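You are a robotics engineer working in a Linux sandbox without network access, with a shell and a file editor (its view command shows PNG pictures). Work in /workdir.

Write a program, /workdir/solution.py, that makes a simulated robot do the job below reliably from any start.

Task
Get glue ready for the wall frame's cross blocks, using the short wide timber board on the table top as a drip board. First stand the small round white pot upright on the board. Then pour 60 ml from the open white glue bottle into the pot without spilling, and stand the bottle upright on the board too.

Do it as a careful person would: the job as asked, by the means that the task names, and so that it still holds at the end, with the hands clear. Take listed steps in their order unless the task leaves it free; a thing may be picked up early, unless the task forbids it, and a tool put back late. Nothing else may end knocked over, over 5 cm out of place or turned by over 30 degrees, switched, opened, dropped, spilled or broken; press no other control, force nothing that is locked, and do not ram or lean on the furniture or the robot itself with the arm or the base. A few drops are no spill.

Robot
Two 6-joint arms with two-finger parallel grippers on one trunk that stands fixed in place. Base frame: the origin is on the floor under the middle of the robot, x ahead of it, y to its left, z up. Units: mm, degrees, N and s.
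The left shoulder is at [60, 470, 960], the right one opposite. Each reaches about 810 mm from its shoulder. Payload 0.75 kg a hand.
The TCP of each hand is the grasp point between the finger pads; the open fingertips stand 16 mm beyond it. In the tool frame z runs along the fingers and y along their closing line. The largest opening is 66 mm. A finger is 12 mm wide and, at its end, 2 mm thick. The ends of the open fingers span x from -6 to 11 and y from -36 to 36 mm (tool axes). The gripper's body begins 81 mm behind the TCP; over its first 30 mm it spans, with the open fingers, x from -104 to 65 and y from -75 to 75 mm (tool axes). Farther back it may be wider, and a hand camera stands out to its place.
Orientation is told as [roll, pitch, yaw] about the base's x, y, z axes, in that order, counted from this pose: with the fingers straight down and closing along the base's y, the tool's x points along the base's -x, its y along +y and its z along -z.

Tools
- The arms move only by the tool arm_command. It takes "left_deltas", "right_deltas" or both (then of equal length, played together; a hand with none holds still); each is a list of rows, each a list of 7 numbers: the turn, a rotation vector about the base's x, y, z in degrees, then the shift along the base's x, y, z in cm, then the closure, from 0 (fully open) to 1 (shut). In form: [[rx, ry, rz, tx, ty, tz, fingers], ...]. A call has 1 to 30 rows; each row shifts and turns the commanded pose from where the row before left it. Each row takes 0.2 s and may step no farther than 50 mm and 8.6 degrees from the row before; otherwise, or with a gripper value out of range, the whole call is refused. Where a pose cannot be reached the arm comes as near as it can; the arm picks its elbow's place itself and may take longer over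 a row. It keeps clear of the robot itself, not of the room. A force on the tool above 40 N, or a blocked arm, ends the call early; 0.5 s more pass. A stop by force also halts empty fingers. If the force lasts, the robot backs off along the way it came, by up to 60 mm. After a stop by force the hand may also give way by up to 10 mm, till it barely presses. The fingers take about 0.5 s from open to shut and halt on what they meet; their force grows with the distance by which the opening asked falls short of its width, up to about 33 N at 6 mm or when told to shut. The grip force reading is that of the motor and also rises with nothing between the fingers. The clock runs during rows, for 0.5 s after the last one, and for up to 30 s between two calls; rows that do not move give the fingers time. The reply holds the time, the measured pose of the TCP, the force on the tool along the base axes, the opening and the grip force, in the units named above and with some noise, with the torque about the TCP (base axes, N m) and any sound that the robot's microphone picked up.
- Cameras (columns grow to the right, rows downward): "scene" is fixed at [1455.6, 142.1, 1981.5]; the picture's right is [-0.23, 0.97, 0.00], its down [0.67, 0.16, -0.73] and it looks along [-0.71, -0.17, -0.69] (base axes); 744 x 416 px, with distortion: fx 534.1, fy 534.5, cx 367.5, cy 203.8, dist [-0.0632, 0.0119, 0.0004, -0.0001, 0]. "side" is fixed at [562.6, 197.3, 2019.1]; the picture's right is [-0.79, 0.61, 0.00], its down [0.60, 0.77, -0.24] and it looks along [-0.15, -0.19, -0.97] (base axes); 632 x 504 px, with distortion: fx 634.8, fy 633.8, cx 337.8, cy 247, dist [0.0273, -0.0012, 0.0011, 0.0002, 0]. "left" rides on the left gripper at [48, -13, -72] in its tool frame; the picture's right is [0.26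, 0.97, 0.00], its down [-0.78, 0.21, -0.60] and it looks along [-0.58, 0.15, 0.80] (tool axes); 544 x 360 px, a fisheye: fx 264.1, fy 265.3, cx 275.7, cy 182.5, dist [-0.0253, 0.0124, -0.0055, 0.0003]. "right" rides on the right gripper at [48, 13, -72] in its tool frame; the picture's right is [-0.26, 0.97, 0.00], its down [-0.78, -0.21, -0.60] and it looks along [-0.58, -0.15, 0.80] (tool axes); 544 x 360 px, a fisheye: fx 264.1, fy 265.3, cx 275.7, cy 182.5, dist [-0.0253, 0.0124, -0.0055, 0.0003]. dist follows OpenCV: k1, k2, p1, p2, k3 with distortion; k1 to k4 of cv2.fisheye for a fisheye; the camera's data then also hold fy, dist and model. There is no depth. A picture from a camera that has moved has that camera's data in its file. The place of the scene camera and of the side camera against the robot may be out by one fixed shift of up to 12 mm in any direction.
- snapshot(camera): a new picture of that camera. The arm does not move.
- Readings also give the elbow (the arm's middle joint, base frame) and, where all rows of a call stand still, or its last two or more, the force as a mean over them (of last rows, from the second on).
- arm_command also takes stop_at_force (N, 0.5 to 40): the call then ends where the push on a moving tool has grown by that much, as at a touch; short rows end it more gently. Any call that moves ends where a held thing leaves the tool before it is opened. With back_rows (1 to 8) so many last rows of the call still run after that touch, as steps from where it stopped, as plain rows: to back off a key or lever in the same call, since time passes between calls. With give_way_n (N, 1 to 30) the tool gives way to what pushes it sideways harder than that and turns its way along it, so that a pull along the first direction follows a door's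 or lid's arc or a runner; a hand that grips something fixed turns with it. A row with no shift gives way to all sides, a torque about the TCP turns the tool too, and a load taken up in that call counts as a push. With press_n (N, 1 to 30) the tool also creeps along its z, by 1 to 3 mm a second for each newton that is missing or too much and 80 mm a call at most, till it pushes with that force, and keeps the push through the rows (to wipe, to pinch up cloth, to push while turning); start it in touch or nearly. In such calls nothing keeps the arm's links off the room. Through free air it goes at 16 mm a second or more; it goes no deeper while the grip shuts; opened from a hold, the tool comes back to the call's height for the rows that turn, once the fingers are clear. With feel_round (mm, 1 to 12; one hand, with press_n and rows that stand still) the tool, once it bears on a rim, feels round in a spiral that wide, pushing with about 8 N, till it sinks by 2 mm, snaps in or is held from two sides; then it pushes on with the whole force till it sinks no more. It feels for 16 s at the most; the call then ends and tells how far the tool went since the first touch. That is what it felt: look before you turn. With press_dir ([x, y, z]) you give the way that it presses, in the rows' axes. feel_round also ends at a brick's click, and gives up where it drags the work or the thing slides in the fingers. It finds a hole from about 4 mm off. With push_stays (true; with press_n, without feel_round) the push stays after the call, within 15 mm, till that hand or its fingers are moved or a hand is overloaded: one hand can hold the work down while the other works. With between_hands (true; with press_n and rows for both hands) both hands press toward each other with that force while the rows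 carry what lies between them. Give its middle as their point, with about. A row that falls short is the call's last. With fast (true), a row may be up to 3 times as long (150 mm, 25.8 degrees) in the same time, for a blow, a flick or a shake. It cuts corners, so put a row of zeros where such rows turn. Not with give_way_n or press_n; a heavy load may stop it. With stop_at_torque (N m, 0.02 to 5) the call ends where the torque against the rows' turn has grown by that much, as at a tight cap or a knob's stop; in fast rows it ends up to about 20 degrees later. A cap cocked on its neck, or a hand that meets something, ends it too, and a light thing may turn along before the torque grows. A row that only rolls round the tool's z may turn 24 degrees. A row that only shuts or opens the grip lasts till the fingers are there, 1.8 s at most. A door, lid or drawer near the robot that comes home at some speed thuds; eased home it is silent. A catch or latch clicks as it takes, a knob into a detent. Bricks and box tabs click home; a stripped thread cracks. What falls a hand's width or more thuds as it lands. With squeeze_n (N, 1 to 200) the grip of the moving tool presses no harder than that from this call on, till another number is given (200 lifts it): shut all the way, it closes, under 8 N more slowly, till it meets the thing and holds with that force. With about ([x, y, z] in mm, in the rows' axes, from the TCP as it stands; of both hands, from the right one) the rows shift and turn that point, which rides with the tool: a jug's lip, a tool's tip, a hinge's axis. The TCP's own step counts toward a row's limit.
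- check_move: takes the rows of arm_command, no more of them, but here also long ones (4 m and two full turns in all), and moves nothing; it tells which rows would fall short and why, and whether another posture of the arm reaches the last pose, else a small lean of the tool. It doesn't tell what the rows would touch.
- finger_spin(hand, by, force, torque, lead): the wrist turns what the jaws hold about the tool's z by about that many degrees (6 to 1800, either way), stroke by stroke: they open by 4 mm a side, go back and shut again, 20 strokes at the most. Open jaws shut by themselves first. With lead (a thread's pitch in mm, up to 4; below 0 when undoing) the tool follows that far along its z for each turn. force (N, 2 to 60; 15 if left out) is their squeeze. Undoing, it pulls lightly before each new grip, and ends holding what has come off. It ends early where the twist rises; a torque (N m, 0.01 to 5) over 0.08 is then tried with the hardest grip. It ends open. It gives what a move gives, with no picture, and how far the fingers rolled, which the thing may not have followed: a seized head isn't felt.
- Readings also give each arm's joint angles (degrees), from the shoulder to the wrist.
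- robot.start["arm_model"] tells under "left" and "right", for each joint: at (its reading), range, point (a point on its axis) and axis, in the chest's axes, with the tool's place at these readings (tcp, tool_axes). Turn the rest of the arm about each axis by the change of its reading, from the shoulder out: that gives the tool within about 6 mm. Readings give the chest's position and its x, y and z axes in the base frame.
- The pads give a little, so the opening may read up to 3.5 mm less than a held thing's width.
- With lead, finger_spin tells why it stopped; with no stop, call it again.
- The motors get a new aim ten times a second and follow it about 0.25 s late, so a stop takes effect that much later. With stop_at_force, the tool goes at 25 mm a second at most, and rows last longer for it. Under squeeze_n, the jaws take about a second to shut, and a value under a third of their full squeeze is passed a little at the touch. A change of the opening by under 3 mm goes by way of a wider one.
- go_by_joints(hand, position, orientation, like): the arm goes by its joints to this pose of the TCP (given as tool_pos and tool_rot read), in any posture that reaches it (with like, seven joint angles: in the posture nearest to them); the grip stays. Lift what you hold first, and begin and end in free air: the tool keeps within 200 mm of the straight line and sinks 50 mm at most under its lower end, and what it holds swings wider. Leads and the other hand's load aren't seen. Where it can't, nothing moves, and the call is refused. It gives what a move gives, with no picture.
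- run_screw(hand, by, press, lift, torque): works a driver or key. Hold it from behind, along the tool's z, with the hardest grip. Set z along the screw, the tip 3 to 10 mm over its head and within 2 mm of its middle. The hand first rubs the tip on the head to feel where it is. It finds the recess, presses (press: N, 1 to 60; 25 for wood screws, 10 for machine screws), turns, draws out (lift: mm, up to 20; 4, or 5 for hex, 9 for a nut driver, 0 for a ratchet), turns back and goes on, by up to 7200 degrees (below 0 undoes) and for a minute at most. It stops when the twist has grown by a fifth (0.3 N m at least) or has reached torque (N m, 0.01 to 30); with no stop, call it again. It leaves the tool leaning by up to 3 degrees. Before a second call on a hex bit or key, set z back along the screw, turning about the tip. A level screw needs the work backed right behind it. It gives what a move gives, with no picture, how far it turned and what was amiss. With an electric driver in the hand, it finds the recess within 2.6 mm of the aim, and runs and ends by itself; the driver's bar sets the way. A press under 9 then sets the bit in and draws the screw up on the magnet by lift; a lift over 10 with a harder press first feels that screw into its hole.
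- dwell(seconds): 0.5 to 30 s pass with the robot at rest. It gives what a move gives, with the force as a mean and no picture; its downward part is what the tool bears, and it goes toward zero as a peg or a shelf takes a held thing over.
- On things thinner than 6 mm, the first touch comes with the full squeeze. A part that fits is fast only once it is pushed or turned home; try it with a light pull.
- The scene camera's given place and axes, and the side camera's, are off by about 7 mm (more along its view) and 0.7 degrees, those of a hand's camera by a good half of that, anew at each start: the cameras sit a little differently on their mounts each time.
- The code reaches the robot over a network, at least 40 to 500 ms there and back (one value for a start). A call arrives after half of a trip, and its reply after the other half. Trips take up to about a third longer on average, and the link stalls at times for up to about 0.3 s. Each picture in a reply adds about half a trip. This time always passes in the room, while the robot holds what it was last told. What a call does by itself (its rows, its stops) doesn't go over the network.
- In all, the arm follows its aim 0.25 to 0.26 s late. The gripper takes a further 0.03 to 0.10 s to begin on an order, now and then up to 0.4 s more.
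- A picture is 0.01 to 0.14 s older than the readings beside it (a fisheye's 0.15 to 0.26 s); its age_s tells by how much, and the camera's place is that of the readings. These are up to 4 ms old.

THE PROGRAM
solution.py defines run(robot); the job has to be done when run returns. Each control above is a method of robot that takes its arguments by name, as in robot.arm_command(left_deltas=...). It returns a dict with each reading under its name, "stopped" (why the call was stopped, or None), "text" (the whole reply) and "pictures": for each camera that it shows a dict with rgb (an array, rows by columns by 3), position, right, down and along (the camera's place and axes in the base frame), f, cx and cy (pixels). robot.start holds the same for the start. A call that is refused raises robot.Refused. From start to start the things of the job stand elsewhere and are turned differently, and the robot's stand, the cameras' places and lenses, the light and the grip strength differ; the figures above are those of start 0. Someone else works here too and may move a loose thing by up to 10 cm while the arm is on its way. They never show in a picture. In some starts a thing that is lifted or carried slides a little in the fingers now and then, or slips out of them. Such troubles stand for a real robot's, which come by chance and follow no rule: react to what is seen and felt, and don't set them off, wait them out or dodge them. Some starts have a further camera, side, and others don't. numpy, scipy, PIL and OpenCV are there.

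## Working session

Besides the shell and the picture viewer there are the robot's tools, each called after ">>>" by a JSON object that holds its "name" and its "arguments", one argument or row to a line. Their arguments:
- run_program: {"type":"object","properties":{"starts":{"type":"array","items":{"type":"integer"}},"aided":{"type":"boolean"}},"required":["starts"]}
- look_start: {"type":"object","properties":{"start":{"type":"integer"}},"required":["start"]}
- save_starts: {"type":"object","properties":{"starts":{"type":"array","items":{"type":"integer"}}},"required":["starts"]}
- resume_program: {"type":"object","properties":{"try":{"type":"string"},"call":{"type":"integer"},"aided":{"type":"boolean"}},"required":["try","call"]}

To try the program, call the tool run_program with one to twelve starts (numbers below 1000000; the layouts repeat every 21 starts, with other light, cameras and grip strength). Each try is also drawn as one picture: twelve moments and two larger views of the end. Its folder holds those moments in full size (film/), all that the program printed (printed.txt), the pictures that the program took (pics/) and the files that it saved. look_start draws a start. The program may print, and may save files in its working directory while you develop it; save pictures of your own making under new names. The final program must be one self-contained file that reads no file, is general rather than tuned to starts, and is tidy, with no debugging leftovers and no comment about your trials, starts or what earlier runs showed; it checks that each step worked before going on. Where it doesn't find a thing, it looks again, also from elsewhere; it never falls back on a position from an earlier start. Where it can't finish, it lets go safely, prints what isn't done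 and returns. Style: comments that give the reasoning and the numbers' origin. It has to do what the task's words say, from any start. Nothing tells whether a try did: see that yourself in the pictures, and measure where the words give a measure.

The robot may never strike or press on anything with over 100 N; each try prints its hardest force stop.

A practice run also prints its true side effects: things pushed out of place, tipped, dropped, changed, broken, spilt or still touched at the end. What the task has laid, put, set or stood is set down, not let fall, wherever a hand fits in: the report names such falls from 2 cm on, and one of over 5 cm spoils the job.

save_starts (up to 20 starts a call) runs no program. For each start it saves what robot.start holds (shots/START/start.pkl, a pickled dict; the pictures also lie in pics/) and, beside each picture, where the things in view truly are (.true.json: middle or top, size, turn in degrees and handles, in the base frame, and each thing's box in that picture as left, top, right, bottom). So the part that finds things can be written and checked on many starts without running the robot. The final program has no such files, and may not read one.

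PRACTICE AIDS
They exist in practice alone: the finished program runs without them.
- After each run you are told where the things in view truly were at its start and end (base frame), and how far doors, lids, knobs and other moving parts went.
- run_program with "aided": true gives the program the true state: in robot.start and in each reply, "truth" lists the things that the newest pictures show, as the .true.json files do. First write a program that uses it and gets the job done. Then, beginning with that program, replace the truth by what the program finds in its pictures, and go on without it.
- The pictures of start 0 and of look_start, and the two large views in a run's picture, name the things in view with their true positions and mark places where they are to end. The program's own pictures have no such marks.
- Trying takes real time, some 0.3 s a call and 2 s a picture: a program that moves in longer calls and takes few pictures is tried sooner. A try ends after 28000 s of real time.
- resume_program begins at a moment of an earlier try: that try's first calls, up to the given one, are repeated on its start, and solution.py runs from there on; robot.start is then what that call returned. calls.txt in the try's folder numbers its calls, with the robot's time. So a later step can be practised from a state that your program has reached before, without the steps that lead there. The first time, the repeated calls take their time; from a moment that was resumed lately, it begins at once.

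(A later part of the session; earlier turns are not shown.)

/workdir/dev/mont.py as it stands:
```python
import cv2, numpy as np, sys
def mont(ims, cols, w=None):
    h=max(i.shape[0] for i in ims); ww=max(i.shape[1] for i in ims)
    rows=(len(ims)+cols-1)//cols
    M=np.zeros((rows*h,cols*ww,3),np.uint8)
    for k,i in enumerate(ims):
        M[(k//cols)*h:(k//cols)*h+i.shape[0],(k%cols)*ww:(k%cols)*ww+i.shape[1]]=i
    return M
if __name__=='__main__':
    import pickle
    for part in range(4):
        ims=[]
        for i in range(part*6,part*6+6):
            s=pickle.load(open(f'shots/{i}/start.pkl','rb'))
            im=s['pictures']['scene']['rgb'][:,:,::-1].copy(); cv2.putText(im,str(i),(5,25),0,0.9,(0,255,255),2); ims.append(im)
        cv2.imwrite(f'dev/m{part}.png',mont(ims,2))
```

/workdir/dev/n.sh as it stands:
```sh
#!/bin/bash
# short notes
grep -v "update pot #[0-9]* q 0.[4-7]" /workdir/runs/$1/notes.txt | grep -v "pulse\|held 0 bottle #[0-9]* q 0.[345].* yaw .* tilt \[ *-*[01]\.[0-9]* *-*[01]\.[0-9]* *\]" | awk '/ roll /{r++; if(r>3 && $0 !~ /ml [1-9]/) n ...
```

```bash
cd /workdir; cat dev/src/b_vision.py
```

```text
# ---------------------------------------------------------------- pictures

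# Kinds of contour: the thing is paler or yellower than what lies behind it, any step, a thin bright or dark line.
PALE, YELLOW, STEP, BRIGHT_LINE, DARK_LINE = range(5)


class View:
    """A picture with its camera. Colours are kept as logarithms of ratios, so that light and colour cast cancel."""

    def __init__(self, picture, arm=None):
        self.lens, self.arm = picture, arm
        self.place_camera()
        self.size = np.array(picture["rgb"].shape[1::-1])
        # Adding 6 grey levels keeps the grain of dark parts from blowing up in the ratios.
        r, g, b = cv2.split(cv2.GaussianBlur(picture["rgb"].astype(np.float32), (0, 0), 0.6) + 6.0)
        grey = (r + g + b) / 3
        self.layers = np.log(np.dstack([grey, (r + g) / (2 * b), r / g]))
        self.smooth = cv2.GaussianBlur(self.layers, (0, 0), 0.8)
        # The robot is nearly black. Wide black patches and their borders tell nothing about the things.
        dark = (grey < 0.36 * np.percentile(grey, 90)).astype(np.uint8)
        dark = cv2.morphologyEx(dark, cv2.MORPH_OPEN, np.ones((6, 6), np.uint8))
        self.free = 1.0 - cv2.dilate(dark, np.ones((7, 7), np.uint8)).astype(np.float32)
        # The purple label's border runs just inside the bottle's outline and is four times as strong, so it is damped.
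        purple = (self.smooth[..., 2] - self.smooth[..., 1] > 0.12).astype(np.float32)
        self.gain = self.free * (1 - 0.85 * cv2.dilate(purple, np.ones((3, 3), np.uint8)))

    def place_camera(self):
        """The camera's pose as given, with what is known of its hand's error taken out. A hand tilts about its TCP."""
        self.pivot = self.eye = np.array(self.lens["position"], float)
        self.axes = np.array([self.lens["right"], self.lens["down"], self.lens["along"]], float)
        if self.arm:
            self.pivot, self.axes = self.arm.p, self.axes @ self.arm.tilt
            self.eye = self.pivot + (self.eye + self.arm.error - self.pivot) @ self.arm.tilt

    def project(self, points):
        x, y, z = np.moveaxis((points - self.eye) @ self.axes.T, -1, 0)
        lens, k = self.lens, self.lens["dist"]
        if lens["model"] == "fisheye":
            r = np.hypot(x, y) + 1e-9
            t = np.minimum(np.arctan2(r, z), 1.5)
            scale = t * (1 + t**2 * (k[0] + t**2 * (k[1] + t**2 * (k[2] + t**2 * k[3])))) / r
            u, v = x * scale, y * scale
        else:
            x, y = x / np.maximum(z, 1.0), y / np.maximum(z, 1.0)
            r2 = np.minimum(x * x + y * y, 2.0)
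            scale = 1 + r2 * (k[0] + r2 * (k[1] + r2 * k[4]))
            u = x * scale + 2 * k[2] * x * y + k[3] * (r2 + 2 * x * x)
            v = y * scale + k[2] * (r2 + 2 * y * y) + 2 * k[3] * x * y
        return np.stack([lens["cx"] + lens["f"] * u, lens["cy"] + lens["fy"] * v], -1)

    @staticmethod
    def sample(image, uv):
        rows = uv.reshape(len(uv), -1, 2).astype(np.float32)
        values = cv2.remap(image, rows, None, cv2.INTER_LINEAR, borderMode=cv2.BORDER_REPLICATE)
        return values.reshape(uv.shape[:-1] + image.shape[2:])

    def within(self, uv):
        return np.all((uv > 2) & (uv < self.size - 3), -1)

    def seen(self, uv):
        return self.sample(self.free, uv) * self.within(uv)

    def contrast(self, uv, normal, kinds):
        """Strength of the given kind of contour at each pixel; the normals point out of the thing."""
        step = self.sample(self.layers, uv + normal) - self.sample(self.layers, uv - normal)
        light, yellow, red = np.moveaxis(step, -1, 0)
        # Shadows change the light but not the colour, so light counts for less.
        sided = np.where(kinds == PALE, yellow, -yellow) + 0.15 * np.abs(light)
        strength = np.where(kinds == STEP, np.sqrt(0.3 * light**2 + yellow**2 + 2 * red**2), sided)
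        if np.any(kinds >= BRIGHT_LINE):
            here, a, b = (self.sample(self.layers, uv + k * normal)[..., 0] for k in (0, 2, -2))
            line = np.where(kinds == BRIGHT_LINE, 1, -1) * (here - (a + b) / 2) - 0.25 * np.abs(a - b)
            strength = np.where(kinds >= BRIGHT_LINE, line, strength)
        return np.maximum(strength, 0.0) * self.sample(self.gain, uv) * self.within(uv)


# ---------------------------------------------------------------- the things' outlines

def oval(half_axes, z, count=64):
    t = np.arange(count) * 2 * np.pi / count
    return np.column_stack([np.stack([np.cos(t), np.sin(t)], -1) * half_axes, np.full(count, z)])


class Sight:
    """Outlines of convex solids as seen from an eye; everything is in the thing's own frame."""

    def __init__(self, eye, middle):
        along = unit(middle - eye)
        right = unit(np.cross(along, [0.01, 0.02, 1.0]))
        self.eye, self.axes = eye, np.array([right, np.cross(along, right), along])

    def flat(self, points):
        d = (points - self.eye) @ self.axes.T
        return (1000 * d[:, :2] / np.maximum(d[:, 2:], 1.0)).astype(np.float32)

    def outline(self, solid, count):
        """Evenly spaced points round the silhouette, and their tangents."""
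        uv = self.flat(solid)
        order = cv2.convexHull(uv, returnPoints=False)[:, 0]
        order = np.append(order, order[0])
        run = np.append(0, np.cumsum(norm(np.diff(uv[order], axis=0))))
        at = (np.arange(count) + 0.5) * run[-1] / count
        i = np.searchsorted(run, at) - 1
        edge = solid[order[i + 1]] - solid[order[i]]
        return solid[order[i]] + ((at - run[i]) / (run[i + 1] - run[i]))[:, None] * edge, unit(edge)

    def beside(self, points, solid):
        """Which points lie outside the silhouette of a solid."""
        hull = cv2.convexHull(self.flat(solid))
        return np.array([cv2.pointPolygonTest(hull, (float(u), float(v)), False) < 0 for u, v in self.flat(points)])


def joined(*parts):
    """One contour (points, tangents, kinds) from parts given as (outline, which points to keep, kind)."""
    pieces = [(points[keep], tangents[keep], np.full(len(points), kind)[keep]) for (points, tangents), keep, kind in parts]
    return [np.concatenate(column) for column in zip(*pieces)]


def pot_solid():
    return np.vstack([oval(POT_RIM, POT_HEIGHT), oval(POT_FOOT, 0.0)])


def bottle_solid():
    return np.vstack([oval(BOTTLE_HALF, 0.0), oval(BOTTLE_HALF, SHOULDER_Z), oval(NECK_HALF, NECK_Z)])


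def board_solid():
    return np.array(list(itertools.product((-0.5, 0.5), (-0.5, 0.5), (0.0, 1.0)))) * BOARD_SIZE


def pot_contour(eye):
    sight = Sight(eye, UP * POT_HEIGHT / 2)
    whole = sight.outline(pot_solid(), 72)
    rim = sight.outline(oval(POT_RIM - POT_WALL / 2, POT_HEIGHT), 72)
    # The outer wall takes the wood's colour by reflection, so only the top is reliably paler than the wood.
    top = whole[0][:, 2] > POT_HEIGHT - 1
    near = rim[0] @ (unit(eye) * FLAT) > 5
    return joined((whole, top, PALE), (whole, ~top, STEP), (rim, near, BRIGHT_LINE))


def bottle_contour(eye):
    sight = Sight(eye, UP * MOUTH_Z / 2)
    body, neck = bottle_solid(), np.vstack([oval(NECK_HALF, NECK_Z), oval(NECK_HALF, MOUTH_Z)])
    collar = oval(COLLAR_RADIUS, COLLAR_Z)
    wide, narrow, band = sight.outline(body, 100), sight.outline(neck, 36), sight.outline(collar, 36)
    parts = [(wide, sight.beside(wide[0], np.vstack([neck, collar])), STEP),
             (narrow, sight.beside(narrow[0], np.vstack([body, collar])), STEP),
             (band, band[0] @ (eye * FLAT) > 0, DARK_LINE)]
    if eye[2] > MOUTH_Z + 20:
        parts.append((sight.outline(oval(NECK_HALF - 0.5, MOUTH_Z), 36), slice(None), BRIGHT_LINE))
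    return joined(*parts)


def board_contour(eye):
    sight, solid = Sight(eye, UP * BOARD_SIZE[2] / 2), board_solid()
    whole, top = sight.outline(solid, 100), sight.outline(solid[1::2], 100)
    inner = ~sight.beside(top[0] * [1.03, 1.05, 1.0], solid)
    return joined((whole, slice(None), YELLOW), (top, inner, STEP))


# hue: 1 if yellower than the bench, -1 if paler. yaws, pitch: steps of the search, fine enough for fit() to take over.
# grip_widths: what the opening reads with the thing in the fingers.
Thing = namedtuple("Thing", "name solid contour hue yaws pitch grip_widths")
POT = Thing("pot", pot_solid(), pot_contour, -1, (0,), 8, (1.0, 12.0))
BOTTLE = Thing("bottle", bottle_solid(), bottle_contour, -1, (0, 45, 90, 135), 8, (33.0, 50.0))
BOARD = Thing("board", board_solid(), board_contour, 1, tuple(range(0, 180, 10)), 16, None)

# foot, axes: the thing's pose. tilt: the turn about the view's pivot by which it appears displaced.
# quality: the share of its contour that lies on a clear edge.
Fit = namedtuple("Fit", "foot axes tilt quality")


# ---------------------------------------------------------------- finding the things

def contour_pixels(view, thing, foot, axes):
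    """The contour of a thing at a pose: its points in the thing's frame, pixels, outward normals and kinds."""
    points, tangents, kinds = thing.contour((view.eye - foot) @ axes)
    uv = view.project(foot + points @ axes.T)
    along = unit(view.project(foot + (points + 0.5 * tangents) @ axes.T) - uv + 1e-9)
    return points, uv, along[:, ::-1] * [1, -1], kinds


def nearest_edges(view, uv, normal, kinds, reach):
    """For each contour pixel, how far along its normal the likeliest edge lies, and a weight for that edge."""
    s = np.arange(-2 * reach - 1, 2 * reach + 1.01, 0.5)
    strength = view.contrast(uv + s[:, None, None] * normal, normal, kinds)
    inner = strength[1:-1]
    # The wood's grain makes steps of up to about 0.06; true contours make 0.1 and more.
    worth = (inner / (inner + 0.12))**2 * np.exp(-0.5 * (s[1:-1, None] / reach)**2)
    worth *= (inner >= strength[:-2]) & (inner >= strength[2:])
    i, j = worth.argmax(0) + 1, np.arange(len(uv))
    a, b, c = strength[i - 1, j], strength[i, j], strength[i + 1, j]
    offset = s[i] + 0.25 * np.clip((a - c) / np.minimum(a - 2 * b + c, -1e-6), -1, 1)
    return offset, (b / (b + 0.06))**2 * (worth.max(0) > 0) * view.seen(uv)


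def fit(view, thing, foot, axes, slack, pivot=None, start=None):
    """Fit a thing's contour to the picture, by robust least squares over a shrinking reach.

    The unknowns are its shift (x, y, z), a tilt (about x, y) about the pivot, and a turn about its own axis.
    slack holds their expected sizes, start a first guess of them.
    """
    pivot = view.pivot if pivot is None else pivot
    slack = np.array(slack, float)
    x = np.zeros(6) if start is None else np.array(start, float)

    def apparent(x):
        tilt = turn([x[3], x[4], 0.0])
        return pivot + tilt @ (foot + x[:3] - pivot), tilt @ axes @ about_z(x[5])

    for reach in (4, 3, 3, 2, 2, 1.5, 1, 1, 1):
        points, uv, normal, kinds = contour_pixels(view, thing, *apparent(x))
        offset, weight = nearest_edges(view, uv, normal, kinds, reach)
        nudged = (apparent(x + dx) for dx in 0.05 * np.eye(6))
        J = np.stack([np.sum((view.project(p + points @ R.T) - uv) * normal, -1) / 0.05 for p, R in nudged], -1)
        step = np.zeros(6)
        for _ in range(4):
            w = weight / (reach**2 + 4 * (offset - J @ step)**2)
            step = np.linalg.solve(J.T @ (J * w[:, None]) + np.diag(slack**-2), J.T @ (w * offset) - x / slack**2)
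        x += step
    # A contour that is mostly hidden must not pass on the strength of the little that shows.
    quality = np.sum(weight * np.exp(-0.5 * (offset - J @ step)**2)) / max(view.seen(uv).sum(), 0.6 * len(uv))
    return Fit(foot + x[:3], axes @ about_z(x[5]), turn([x[3], x[4], 0.0]), quality)


def standing_slack(view):
    """A fixed camera's errors go into the thing's place; a hand is read up to 6 degrees and some mm off."""
    return (25, 25, 10, 4, 4, 25) if view.arm else (15, 15, 0.01, 0.01, 0.01, 25)


def shown(view, found):
    """The pose at which a fitted thing appears in the view."""
    return view.pivot + found.tilt @ (found.foot - view.pivot), found.tilt @ found.axes


def patch_scores(view, thing, feet, axes):
    """How well a patch of the thing's outline and hue stands out (-1 to 1) with its foot at each of feet."""
    eye, middle = (view.eye - feet.mean(0)) @ axes, UP * thing.solid[:, 2].max() / 2
    rim, tangent = Sight(eye, middle).outline(thing.solid, 32)
    out = unit(np.cross(tangent, rim - eye))
    out *= thing.pitch * np.sign(np.sum(out * (rim - middle), -1, keepdims=True))
    uv = view.project(feet[:, None, None] + np.array([rim + out, rim - out, (rim + middle) / 2]) @ axes.T)
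    around, *within = np.moveaxis(view.sample(view.smooth, uv), 1, 0)
    steps = [thing.hue * (part - around)[..., 1] for part in within]
    if thing is BOARD:      # a white thing may stand on it
        step = np.where(steps[1] < -0.1, steps[0], np.minimum(*steps)).clip(-0.02)
    else:                   # against the grey floor a white thing differs in light alone
        step = np.minimum(*[step + 0.2 * np.maximum((part - around)[..., 0], 0) for step, part in zip(steps, within)])
    seen = view.seen(uv).min(1)
    # The things differ from the bench by about 0.2 in hue.
    return np.sum(np.tanh(step / 0.12) * seen, -1) / np.maximum(seen.sum(-1), 0.8 * len(rim))


def track(view, thing, foot, axes, slack, pivot=None):
    """Fit a thing whose pose is known to about 25 mm: slide its contour over the picture first, then fit."""
    _, uv, normal, kinds = contour_pixels(view, thing, foot, axes)
    middle = foot + axes[:, 2] * thing.solid[:, 2].max() / 2
    centre, ray = view.project(middle), middle - view.eye
    pixels_per_mm = np.stack([view.project(middle + e) - centre for e in np.eye(3)], -1)
    # 10 mm for the place, and 5 degrees for a hand camera's aim. Only from close by does the distance show in the size.
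    radius = view.lens["f"] * (10 / norm(ray) + (0.09 if view.arm else 0.003))
    slides = np.stack(grid(*[np.arange(-radius, radius, 2.0)] * 2), -1)
    fits = []
    for farther in (-0.06, 0.0, 0.06) if view.arm else (0.0,):
        strength = view.contrast(centre + (uv - centre) / (1 + farther) + slides[:, None], 1.5 * normal, kinds)
        score = np.mean(strength / (strength + 0.1), 1)
        for _ in range(2):
            slide = slides[score.argmax()]
            score[norm(slides - slide) < 6] = 0
            start = np.linalg.lstsq(pixels_per_mm, slide, rcond=1e-2)[0] + farther * ray
            fits.append(fit(view, thing, foot, axes, slack, pivot, np.append(start, [0, 0, 0])))
    return max(fits, key=lambda f: f.quality)


def search(view, thing, centre, span, guesses=()):
    """The likeliest places of a thing that stands within span (x, y) of centre, as (merit, Fit), best first."""
    cell = 96       # within such a cell the outline hardly changes its shape
    steps = np.arange(0, cell, thing.pitch) - cell / 2
    offsets = np.stack(grid(steps, steps, [0]), -1)
    patches = []
    for x, y in zip(*grid(*(np.arange(cell / 2 - half, half, cell) for half in span))):
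        feet = centre + [x, y, 0] + offsets
        for axes in about_z(np.array(thing.yaws, float)):
            scores = patch_scores(view, thing, feet, axes)
            patches.append((scores.max(), feet[scores.argmax()], axes))
    starts = []
    for score, foot, axes in sorted(patches, key=lambda patch: -patch[0]):
        if score > 0.25 and len(starts) < 4 and all(norm(foot - other) > 40 for other, _ in starts):
            starts.append((foot, axes))
    found, slack = [], standing_slack(view)
    for foot, axes in [*starts, *guesses]:
        best = track(view, thing, foot, axes, slack)
        if thing is not POT and best.quality > 0.15:    # a patch tells little about the oval's yaw, and a long edge slides
            place = best.foot * FLAT + foot * UP
            again = [track(view, thing, place, best.axes @ about_z(a), slack) for a in (thing.yaws if thing is BOTTLE else (0,))]
            best = max([best, *again], key=lambda f: f.quality)
        p, R = shown(view, best)
        found.append((best.quality * patch_scores(view, thing, p[None], R)[0], best))
    return sorted(found, key=lambda entry: -entry[0])


def pot_inside(z):
    """Radius of the pot's inner wall at a height over its foot."""
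    return np.interp(z, [POT_FLOOR, POT_HEIGHT], [POT_FLOOR_RADIUS, POT_RIM - POT_WALL])


def glue_volume(view, foot):
    """Millilitres in the pot that stands at foot, from where the cream glue meets its white far wall."""
    toward = heading(bearing(foot - view.eye) + np.linspace(-60, 60, 41))
    # Each track runs from the middle of the floor to the wall, and up it. Negative heights stand for the floor.
    height = np.arange(-25.0, POT_HEIGHT - 3, 0.25)
    z = np.maximum(height, POT_FLOOR)
    radius = pot_inside(z) + np.minimum(height - POT_FLOOR, 0)
    uv = view.project(foot + toward[:, None] * radius[:, None] + z[:, None] * UP)
    hue = view.sample(view.layers, uv)[..., 1]
    hue -= np.median(hue[:, height > POT_HEIGHT - 10])
    glue = np.percentile(hue, 90)
    if glue < 0.1:          # glue is about 0.25 yellower than the wall
        return 0.0
    # The edge is where the most glue lies below and the least above.
    edge = np.mean(np.sort(height[np.cumsum(hue - glue / 2, axis=1).argmax(1)])[10:-10]) - 0.6
    if edge < POT_FLOOR:    # a puddle that has not reached the wall: too little to measure
        return 1.0
    low, high = pot_inside(POT_FLOOR), pot_inside(edge)
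    return max(math.pi * (edge - POT_FLOOR) * (low**2 + low * high + high**2) / 3000, 1.0)
```

```bash
cd /workdir; dev/n.sh 021_start3 220; ls runs/021_start3 runs/021_start3/pics | head -80; cat dev/sh.py
```

```text
[2] located board [-12.5 -11.4   0. ] [0.42, 0.42, 0.18, 0.4, 0.18, 0.17]
[2] located pot [-12.  -12.8   0. ] [0.39, 0.42]
[2] located bottle [-10.6 -12.9   0. ] [0.31, 0.31, 0.2, 0.37]
[17] inspect [0.54, 0.54, 0.16, 0.16] board #6 q 0.49 err [-10.2  -8.7 -16.9] yaw -1.75 tilt [ 0.4 -3.3]
[26] inspect [0.61, 0.61] pot #7 q 0.47 err [ 4.5 -4.7 13.2] yaw  tilt [ 1.1 -1.5]
[26] plan pot 55 -1 16.65
[45] confirm pot #9 q 0.32 err [-11.7 -12.3   2.5] yaw  tilt [1.3 1.5]
[50] width 4.5
[52] set_down [ 37.5 247.9   1. ] lean 2.16 2 slant 0.0 error [ -4.3 -12.    0.3] margin 62.5 stretch 560.59
[59] update board #11 q 0.48 err [-12.1 -10.8  -0.3] yaw -1.8 tilt [-0.1 -0. ]
[59] held 0 pot #11 q 0.57 err [-11.   -8.4   9.4] yaw  tilt [ 5.  -4.8]
[59] set_down [  3.7 -12.5  -8.3] lean 6.41 5 slant 5.0 error [-9.3 -1.4 10.4] margin 62.5 stretch 558.97
[61] update board #12 q 0.48 err [-12.4 -10.9  -0.3] yaw -1.79 tilt [-0.  -0.1]
[61] held 0 pot #12 q 0.57 err [-8.9 -6.8 10.3] yaw  tilt [-0.   0.1]
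[61] set_down [ 0.6  0.3 -2.3] lean 4.77 4 slant 5.0 error [-9.4 -0.8 10.7] margin 62.5 stretch 558.18
[69] touch at 3.85 [-0.2  0.9  0.6  0.1  0.5 -0.6]
[76] update board #13 q 0.49 err [-12.3 -10.6  -0.2] yaw -1.67 tilt [-0. -0.]
[76] on board pot #13 q 0.51 err [-11.8 -12.2  11.4] yaw  tilt [ 1.4 -0.4]
[76] STANDS pot spare 31.66 true margin 66.19
[80] inspect [0.42, 0.42, 0.41] bottle #14 q 0.37 err [  1.2 -20.   -9.3] yaw 1.05 tilt [ 4.1 -1.7]
[80] plan bottle [  3.3 333.   10. ]
[106] update bottle #15 q 0.4 err [ -1.7 -12.6  -3.1] yaw 1.5 tilt [ 3.6 -1.9]
[110] update bottle #16 q 0.47 err [-10.5 -10.5  -0.1] yaw 0.78 tilt [ 3.8 -1.4]
[115] width 41.0
[141] held -30 bottle #19 q 0.21 err [ 6.  23.6 43.8] yaw 2.32 tilt [2.3 0.7]
[141] roll 62.0 tilt 60.21 51 mouth [1.1 0.2 0. ] error [-8.9 -2.8  3.2] str 569.34 ml 0.0
[144] held -30 bottle #20 q 0.24 err [ 8.5 26.8 42.5] yaw 2.31 tilt [1.7 1.7]
[144] roll 62.0 tilt 62.43 53 mouth [ 7.4 -5.2  0. ] error [ -2.8  -5.5 -12.8] str 569.43 ml 0.0
[149] held -30 bottle #21 q 0.21 err [ 9.9 31.5 44.1] yaw 2.46 tilt [1.2 2. ]
[149] roll 68.0 tilt 68.0 58 mouth [ 0.1 -0.1  0. ] error [ -2.8  -5.5 -12.8] str 557.67 ml 0.0
[152] held -30 bottle #22 q 0.2 err [10.8 34.7 44.3] yaw 1.92 tilt [-0.7  1.4]
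[156] held -30 bottle #23 q 0.25 err [39.5 29.5 40. ] yaw -9.48 tilt [-0.8  0.9]
[161] held 0 bottle #24 q 0.31 err [44.3 45.3 27.8] yaw -9.97 tilt [4.6 0.5]
[168] TROUBLE the bottle's mouth cannot be seen over the pot
[185] located board [-11.4 -12.9   0. ] [0.52, 0.52, 0.19, 0.57, 0.57, 0.25, 0.16]
[185] located pot [-11.  -12.3   0. ] [0.76, 0.75, 0.87, 0.87]
[198] inspect [0.48, 0.48, 0.18] board #27 q 0.48 err [  4.1 -13.6   2.4] yaw 0.13 tilt [ 3.4 -1.1]
[198] on board pot #27 q 0.53 err [-11.9  -8.5   8.9] yaw  tilt [-1.7 -0.2]
[198] STANDS pot spare 29.21 true margin 66.19
[211] TROUBLE the bottle slipped out of the fingers
[232] located board [-11.4 -12.9   0. ] [0.52, 0.52, 0.19, 0.57, 0.57, 0.25, 0.16]
[232] located pot [-10.9 -12.4   0. ] [0.69, 0.69, 0.87, 0.87]
[336] TROUBLE the bottle is nowhere to be seen
[338] located board [-11.4 -12.9   0. ] [0.52, 0.52, 0.18, 0.57, 0.57, 0.25, 0.16]
[338] located pot [-10.9 -12.4   0. ] [0.69, 0.69, 0.87, 0.86]
[442] TROUBLE the bottle is nowhere to be seen
[444] located board [-11.4 -12.9   0. ] [0.52, 0.52, 0.19, 0.57, 0.57, 0.25, 0.15]
[444] located pot [-10.9 -12.4   0. ] [0.69, 0.68, 0.87, 0.87]
[550] TROUBLE the bottle is nowhere to be seen
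[552] located board [-11.4 -12.8   0. ] [0.52, 0.52, 0.18, 0.57, 0.57, 0.25, 0.16]
[552] located pot [-10.9 -12.4   0. ] [0.69, 0.69, 0.86, 0.86]
[608] located bottle [-25.6  50.5   6. ] [0.19]
[614] inspect [0.5, 0.5, 0.21] board #51 q 0.48 err [  3.1 -14.2   1.7] yaw -0.01 tilt [ 3.5 -1.4]
[614] on board pot #51 q 0.54 err [-10.9  -7.1   9.4] yaw  tilt [-2.  -0.1]
[614] STANDS pot spare 29.28 true margin 66.19
[623] TROUBLE the bottle cannot be made out from close by
[647] located board [-11.5 -12.9   0. ] [0.52, 0.52, 0.19, 0.57, 0.57, 0.26, 0.16]
[647] located pot [-10.9 -12.4   0. ] [0.69, 0.69, 0.87, 0.86]
[701] located bottle [-26.8  46.7   6. ] [0.29]
[707] inspect [0.5, 0.49, 0.23] board #57 q 0.48 err [  1.7 -13.4   1. ] yaw -0.21 tilt [ 3.3 -1.7]
[707] on board pot #57 q 0.55 err [-9.9 -8.  10.7] yaw  tilt [-1.9  0.2]
[707] STANDS pot spare 29.03 true margin 66.19
[717] inspect [0.15] bottle #58 q 0.16 err [-16.6  35.3  -5.5] yaw 36.06 tilt [-1.7 -3.6]
[717] plan bottle [ 3.8 33.1 10. ]
[738] update bottle #59 q 0.17 err [-31.2  24.3  22.7] yaw 39.67 tilt [ 1.9 -3. ]
[738] TROUBLE the bottle is not where it was
runs/021_start3:
calls.txt
film
film.png
log.pkl
notes.txt
pics
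printed.txt
solution.py

runs/021_start3/pics:
000_left.json
000_left.png
000_right.json
000_right.png
000_scene.json
000_scene.png
000_side.json
000_side.png
003_scene.json
003_scene.png
004_side.json
004_side.png
007_left.json
007_left.png
011_right.json
011_right.png
017_right.json
017_right.png
022_right.json
022_right.png
025_right.json
025_right.png
032_left.json
032_left.png
034_left.json
034_left.png
048_left.json
048_left.png
052_left.json
052_left.png
060_left.json
060_left.png
063_left.json
063_left.png
066_left.json
066_left.png
074_right.json
074_right.png
080_right.json
080_right.png
083_right.json
083_right.png
086_right.json
086_right.png
089_right.json
089_right.png
091_right.json
091_right.png
095_right.json
095_right.png
106_scene.json
106_scene.png
107_side.json
107_side.png
110_right.json
110_right.png
113_right.json
113_right.png
127_scene.json
127_scene.png
128_side.json
128_side.png
131_right.json
131_right.png
135_left.json
135_left.png
139_right.json
139_right.png
143_left.json
from u import *
# sh.py cols size[f] run:k,k,k ...
cols=int(sys.argv[1]); full=sys.argv[2].endswith('f'); size=int(sys.argv[2].rstrip('f')); ims=[]
for a in sys.argv[3:]:
    run,ks=a.split(':'); L=log(run)
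    ims+=[drawn(L,int(k),size,full) for k in ks.split(',')]
cv2.imwrite('/workdir/dev/v.png',mont(ims,cols))
```

```bash
cd /workdir/dev; cat u.py; cat hook.py 2>/dev/null | head -80; python3 sh.py 3 500f 021_start3:16,17,18,19,20,21,22,23,24; sed -n 60,125p ../runs/021_start3/calls.txt | cut -c1-160
```

```text
import sys; sys.path.insert(0,'/workdir/dev')
import main as M, cv2, numpy as np, pickle, json, glob, time
from mont import mont
np.set_printoptions(precision=1,suppress=True,linewidth=200)
COL=[(255,0,0),(0,255,255),(0,255,0),(0,0,255),(255,0,255)]
NAME={'pot':'glue pot','bottle':'glue bottle','board':'dusty timber offcut'}
TH={'pot':M.POT,'bottle':M.BOTTLE,'board':M.BOARD}
def truth(i):
    th={}
    for f in glob.glob(f'/workdir/shots/{i}/pics/*.true.json'):
        for t in json.load(open(f))['things']: th[t['name']]=t
    return th
def start(i): return pickle.load(open(f'/workdir/shots/{i}/start.pkl','rb'))
def tp(t): return np.array([t['centre'][0],t['centre'][1],t['foot_top_z'][0]]),M.about_z(t['yaw'])
def overlay(view,items,size=400,txt='',pad=12,dots=True):
    uvs=[M.contour_pixels(view,sh,p,R) for sh,p,R in items]
    uv=np.vstack([u[1] for u in uvs]); lo=np.maximum(uv.min(0)-pad,0); hi=np.minimum(uv.max(0)+pad,view.size); c=(lo+hi)/2; k=size/max((hi-lo).max(),20)
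    A=np.array([[k,0,size/2-k*c[0]],[0,k,size/2-k*c[1]]])
    im=cv2.warpAffine(view.lens['rgb'][:,:,::-1].copy(),A,(size,size),flags=cv2.INTER_CUBIC)
    for _,u,n,kinds in uvs if dots else []:
        for a,b,kd in zip(u,n,kinds):
            a=np.clip(A@[*a,1],-999,2999); cv2.circle(im,(int(a[0]*16),int(a[1]*16)),16,COL[kd],-1,cv2.LINE_AA,4)
    cv2.putText(im,txt,(3,14),0,0.5,(0,255,255),1,cv2.LINE_AA)
    return im
def log(run):
    return pickle.load(open(f'/workdir/runs/{run}/log.pkl','rb'))
class FakeArm:
    def __init__(s,p): s.p=p; s.error=np.zeros(3); s.tilt=np.eye(3); s.levelled=False
def shot(L,k):
    s=L['shots'][k]; pic=dict(s['pic']); pic['rgb']=cv2.imdecode(pic['rgb'],1)
    return M.View(pic,FakeArm(np.array(s['r'][s['cam']+'_tool_pos'])) if s['cam'] in('left','right') else None)
def fits(L,k):
    return [(e[2],e[3],e[4],e[5],e[6],M.Fit(*e[7])) for e in L['trace'] if e[0]=='fit' and e[1]==k]
def drawn(L,k,size=400,full=False,dots=True):
    v=shot(L,k); im=v.lens['rgb'][:,:,::-1].copy(); UV=[]
    for e in L['trace']:
        if e[0]=='fit' and e[1]==k:
            v.pivot,v.eye,v.axes=e[4:7]; F=M.Fit(*e[7]); pv=e[8] if len(e)>8 and e[8] is not None else v.pivot
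            _,uv,n,kinds=M.contour_pixels(v,TH[e[3]],pv+F.tilt@(F.foot-pv),F.tilt@F.axes); UV.append((uv,kinds))
    if full or not UV: A=np.array([[size/im.shape[0],0,0],[0,size/im.shape[0],0.]]); W=int(size*im.shape[1]/im.shape[0])
    else:
        uv=np.clip(UV[-1][0],0,v.size); lo=uv.min(0)-25; hi=uv.max(0)+25; c=(lo+hi)/2; s=size/(hi-lo).max(); A=np.array([[s,0,size/2-s*c[0]],[0,s,size/2-s*c[1]]]); W=size
    im=cv2.warpAffine(im,A,(W,size),flags=cv2.INTER_CUBIC)
    for uv,kinds in UV if dots else []:
        for a,kd in zip(uv,kinds):
            a=np.clip(A@[*a,1],-999,2999); cv2.circle(im,(int(a[0]*16),int(a[1]*16)),14,COL[kd],-1,cv2.LINE_AA,4)
    cv2.putText(im,str(k),(3,14),0,0.5,(0,255,255),1,cv2.LINE_AA)
    return im

# ---- development only
import pickle as _pk, sys as _sys
np.set_printoptions(precision=1, suppress=True, linewidth=200)
_LOG = dict(shots=[], trace=[], truth={}, time=0.0)
_OUT = _sys.stdout
def note(*a):
    print(f"[{_LOG['time']:.0f}]", *[round(float(x), 2) if isinstance(x, (float, np.floating)) else x for x in a], file=_OUT, flush=True)
    _LOG['trace'].append(('note', len(_LOG['shots']), a))
def trace(*a):
    _LOG['trace'].append(tuple({k: v for k, v in x.items() if k not in ('pictures', 'text', 'truth')} if isinstance(x, dict) else x for x in a))
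def true(thing):
    t = _LOG['truth'].get({'pot': 'glue pot', 'bottle': 'glue bottle', 'board': 'dusty timber offcut'}[thing.name])
    if not t: return np.zeros(3), 0.0, 0.0
    return np.array([*t['centre'][:2], t['foot_top_z'][0]]), t['yaw'], t['tilt']
def judge(tag, thing, view, f, pivot=None):
    p, yaw, tilt = true(thing)
    _LOG['trace'].append(('fit', len(_LOG['shots']) - 1, tag, thing.name, view.pivot, view.eye, view.axes, tuple(f), pivot))
    note(tag, thing.name, '#%d' % (len(_LOG['shots']) - 1), 'q', f.quality, 'err', f.foot - p, 'yaw', '' if thing is POT else wrap(bearing(f.axes[:, 0]) - yaw, 180.), 'tilt', turn_of(f.tilt)[:2])
class _Proxy:
    def __init__(s, robot):
        s.r = robot; s.start = robot.start; s.Refused = robot.Refused; s.take(robot.start); s.last = robot.start
    def take(s, r):
        for t in r.get('truth', []): _LOG['truth'][t['name']] = t
        if 'time' in r: _LOG['time'] = r['time']; s.last = r
        for c, p in r.get('pictures', {}).items():
            q = dict(p); q['rgb'] = cv2.imencode('.png', p['rgb'])[1]
            _LOG['shots'].append(dict(cam=c, pic=q, truth=dict(_LOG['truth']), r={k: v for k, v in s.last.items() if k not in ('pictures', 'text', 'truth', 'arm_model')}))
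        extra = [l for l in r.get('text', '').split('\n') if not l.startswith(('left_', 'right_', 'chest', 'time', 'stop')) and l and 'joints allow' not in l] if 'time' in r else []
        if extra: note('TEXT', extra)
        return r
    def __getattr__(s, name):
        return lambda **kw: s.take(getattr(s.r, name)(**kw))
if 'run' in globals():
    _run = run
    def run(robot):
        global _OUT
        _OUT = open('notes.txt', 'w')
        try: _run(_Proxy(robot))
        except Trouble as t: print('TROUBLE', t); note('TROUBLE', str(t))
        finally: _pk.dump(_LOG, open('log.pkl', 'wb'))
60 132.5 s go_by_joints
61 135.3 s arm_command
62 141.0 s arm_command
63 141.3 s snapshot
64 144.3 s arm_command
65 144.7 s snapshot
66 147.8 s arm_command
67 149.2 s arm_command
68 149.6 s snapshot
69 152.4 s arm_command
70 152.8 s snapshot
71 155.9 s arm_command
72 156.3 s snapshot
73 160.1 s arm_command
74 161.3 s arm_command
75 161.6 s snapshot
76 163.3 s arm_command
77 168.2 s arm_command
78 172.3 s arm_command
79 173.9 s go_by_joints
80 176.2 s arm_command
81 178.0 s arm_command
82 184.1 s arm_command
83 185.3 s arm_command
84 185.7 s snapshot
85 186.2 s snapshot
86 198.0 s arm_command
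87 198.3 s snapshot
88 202.9 s arm_command
89 204.8 s arm_command
90 205.1 s snapshot
91 206.9 s arm_command
92 208.2 s go_by_joints
93 210.6 s arm_command
94 212.1 s arm_command
95 214.7 s arm_command
96 216.1 s arm_command
97 221.0 s arm_command
98 222.4 s arm_command
99 224.2 s arm_command
100 230.3 s arm_command
101 231.6 s arm_command
102 231.9 s snapshot
103 232.4 s snapshot
104 250.5 s arm_command
105 250.8 s snapshot
106 267.6 s arm_command
107 273.8 s arm_command
108 274.1 s snapshot
109 287.5 s arm_command
110 294.4 s arm_command
111 294.7 s snapshot
112 314.9 s arm_command
113 321.8 s arm_command
114 322.1 s snapshot
115 335.8 s arm_command
116 337.1 s arm_command
117 338.4 s arm_command
118 338.8 s snapshot
119 339.3 s snapshot
120 357.9 s arm_command
121 358.3 s snapshot
122 375.3 s arm_command
123 381.5 s arm_command
124 381.9 s snapshot
125 395.2 s arm_command
```

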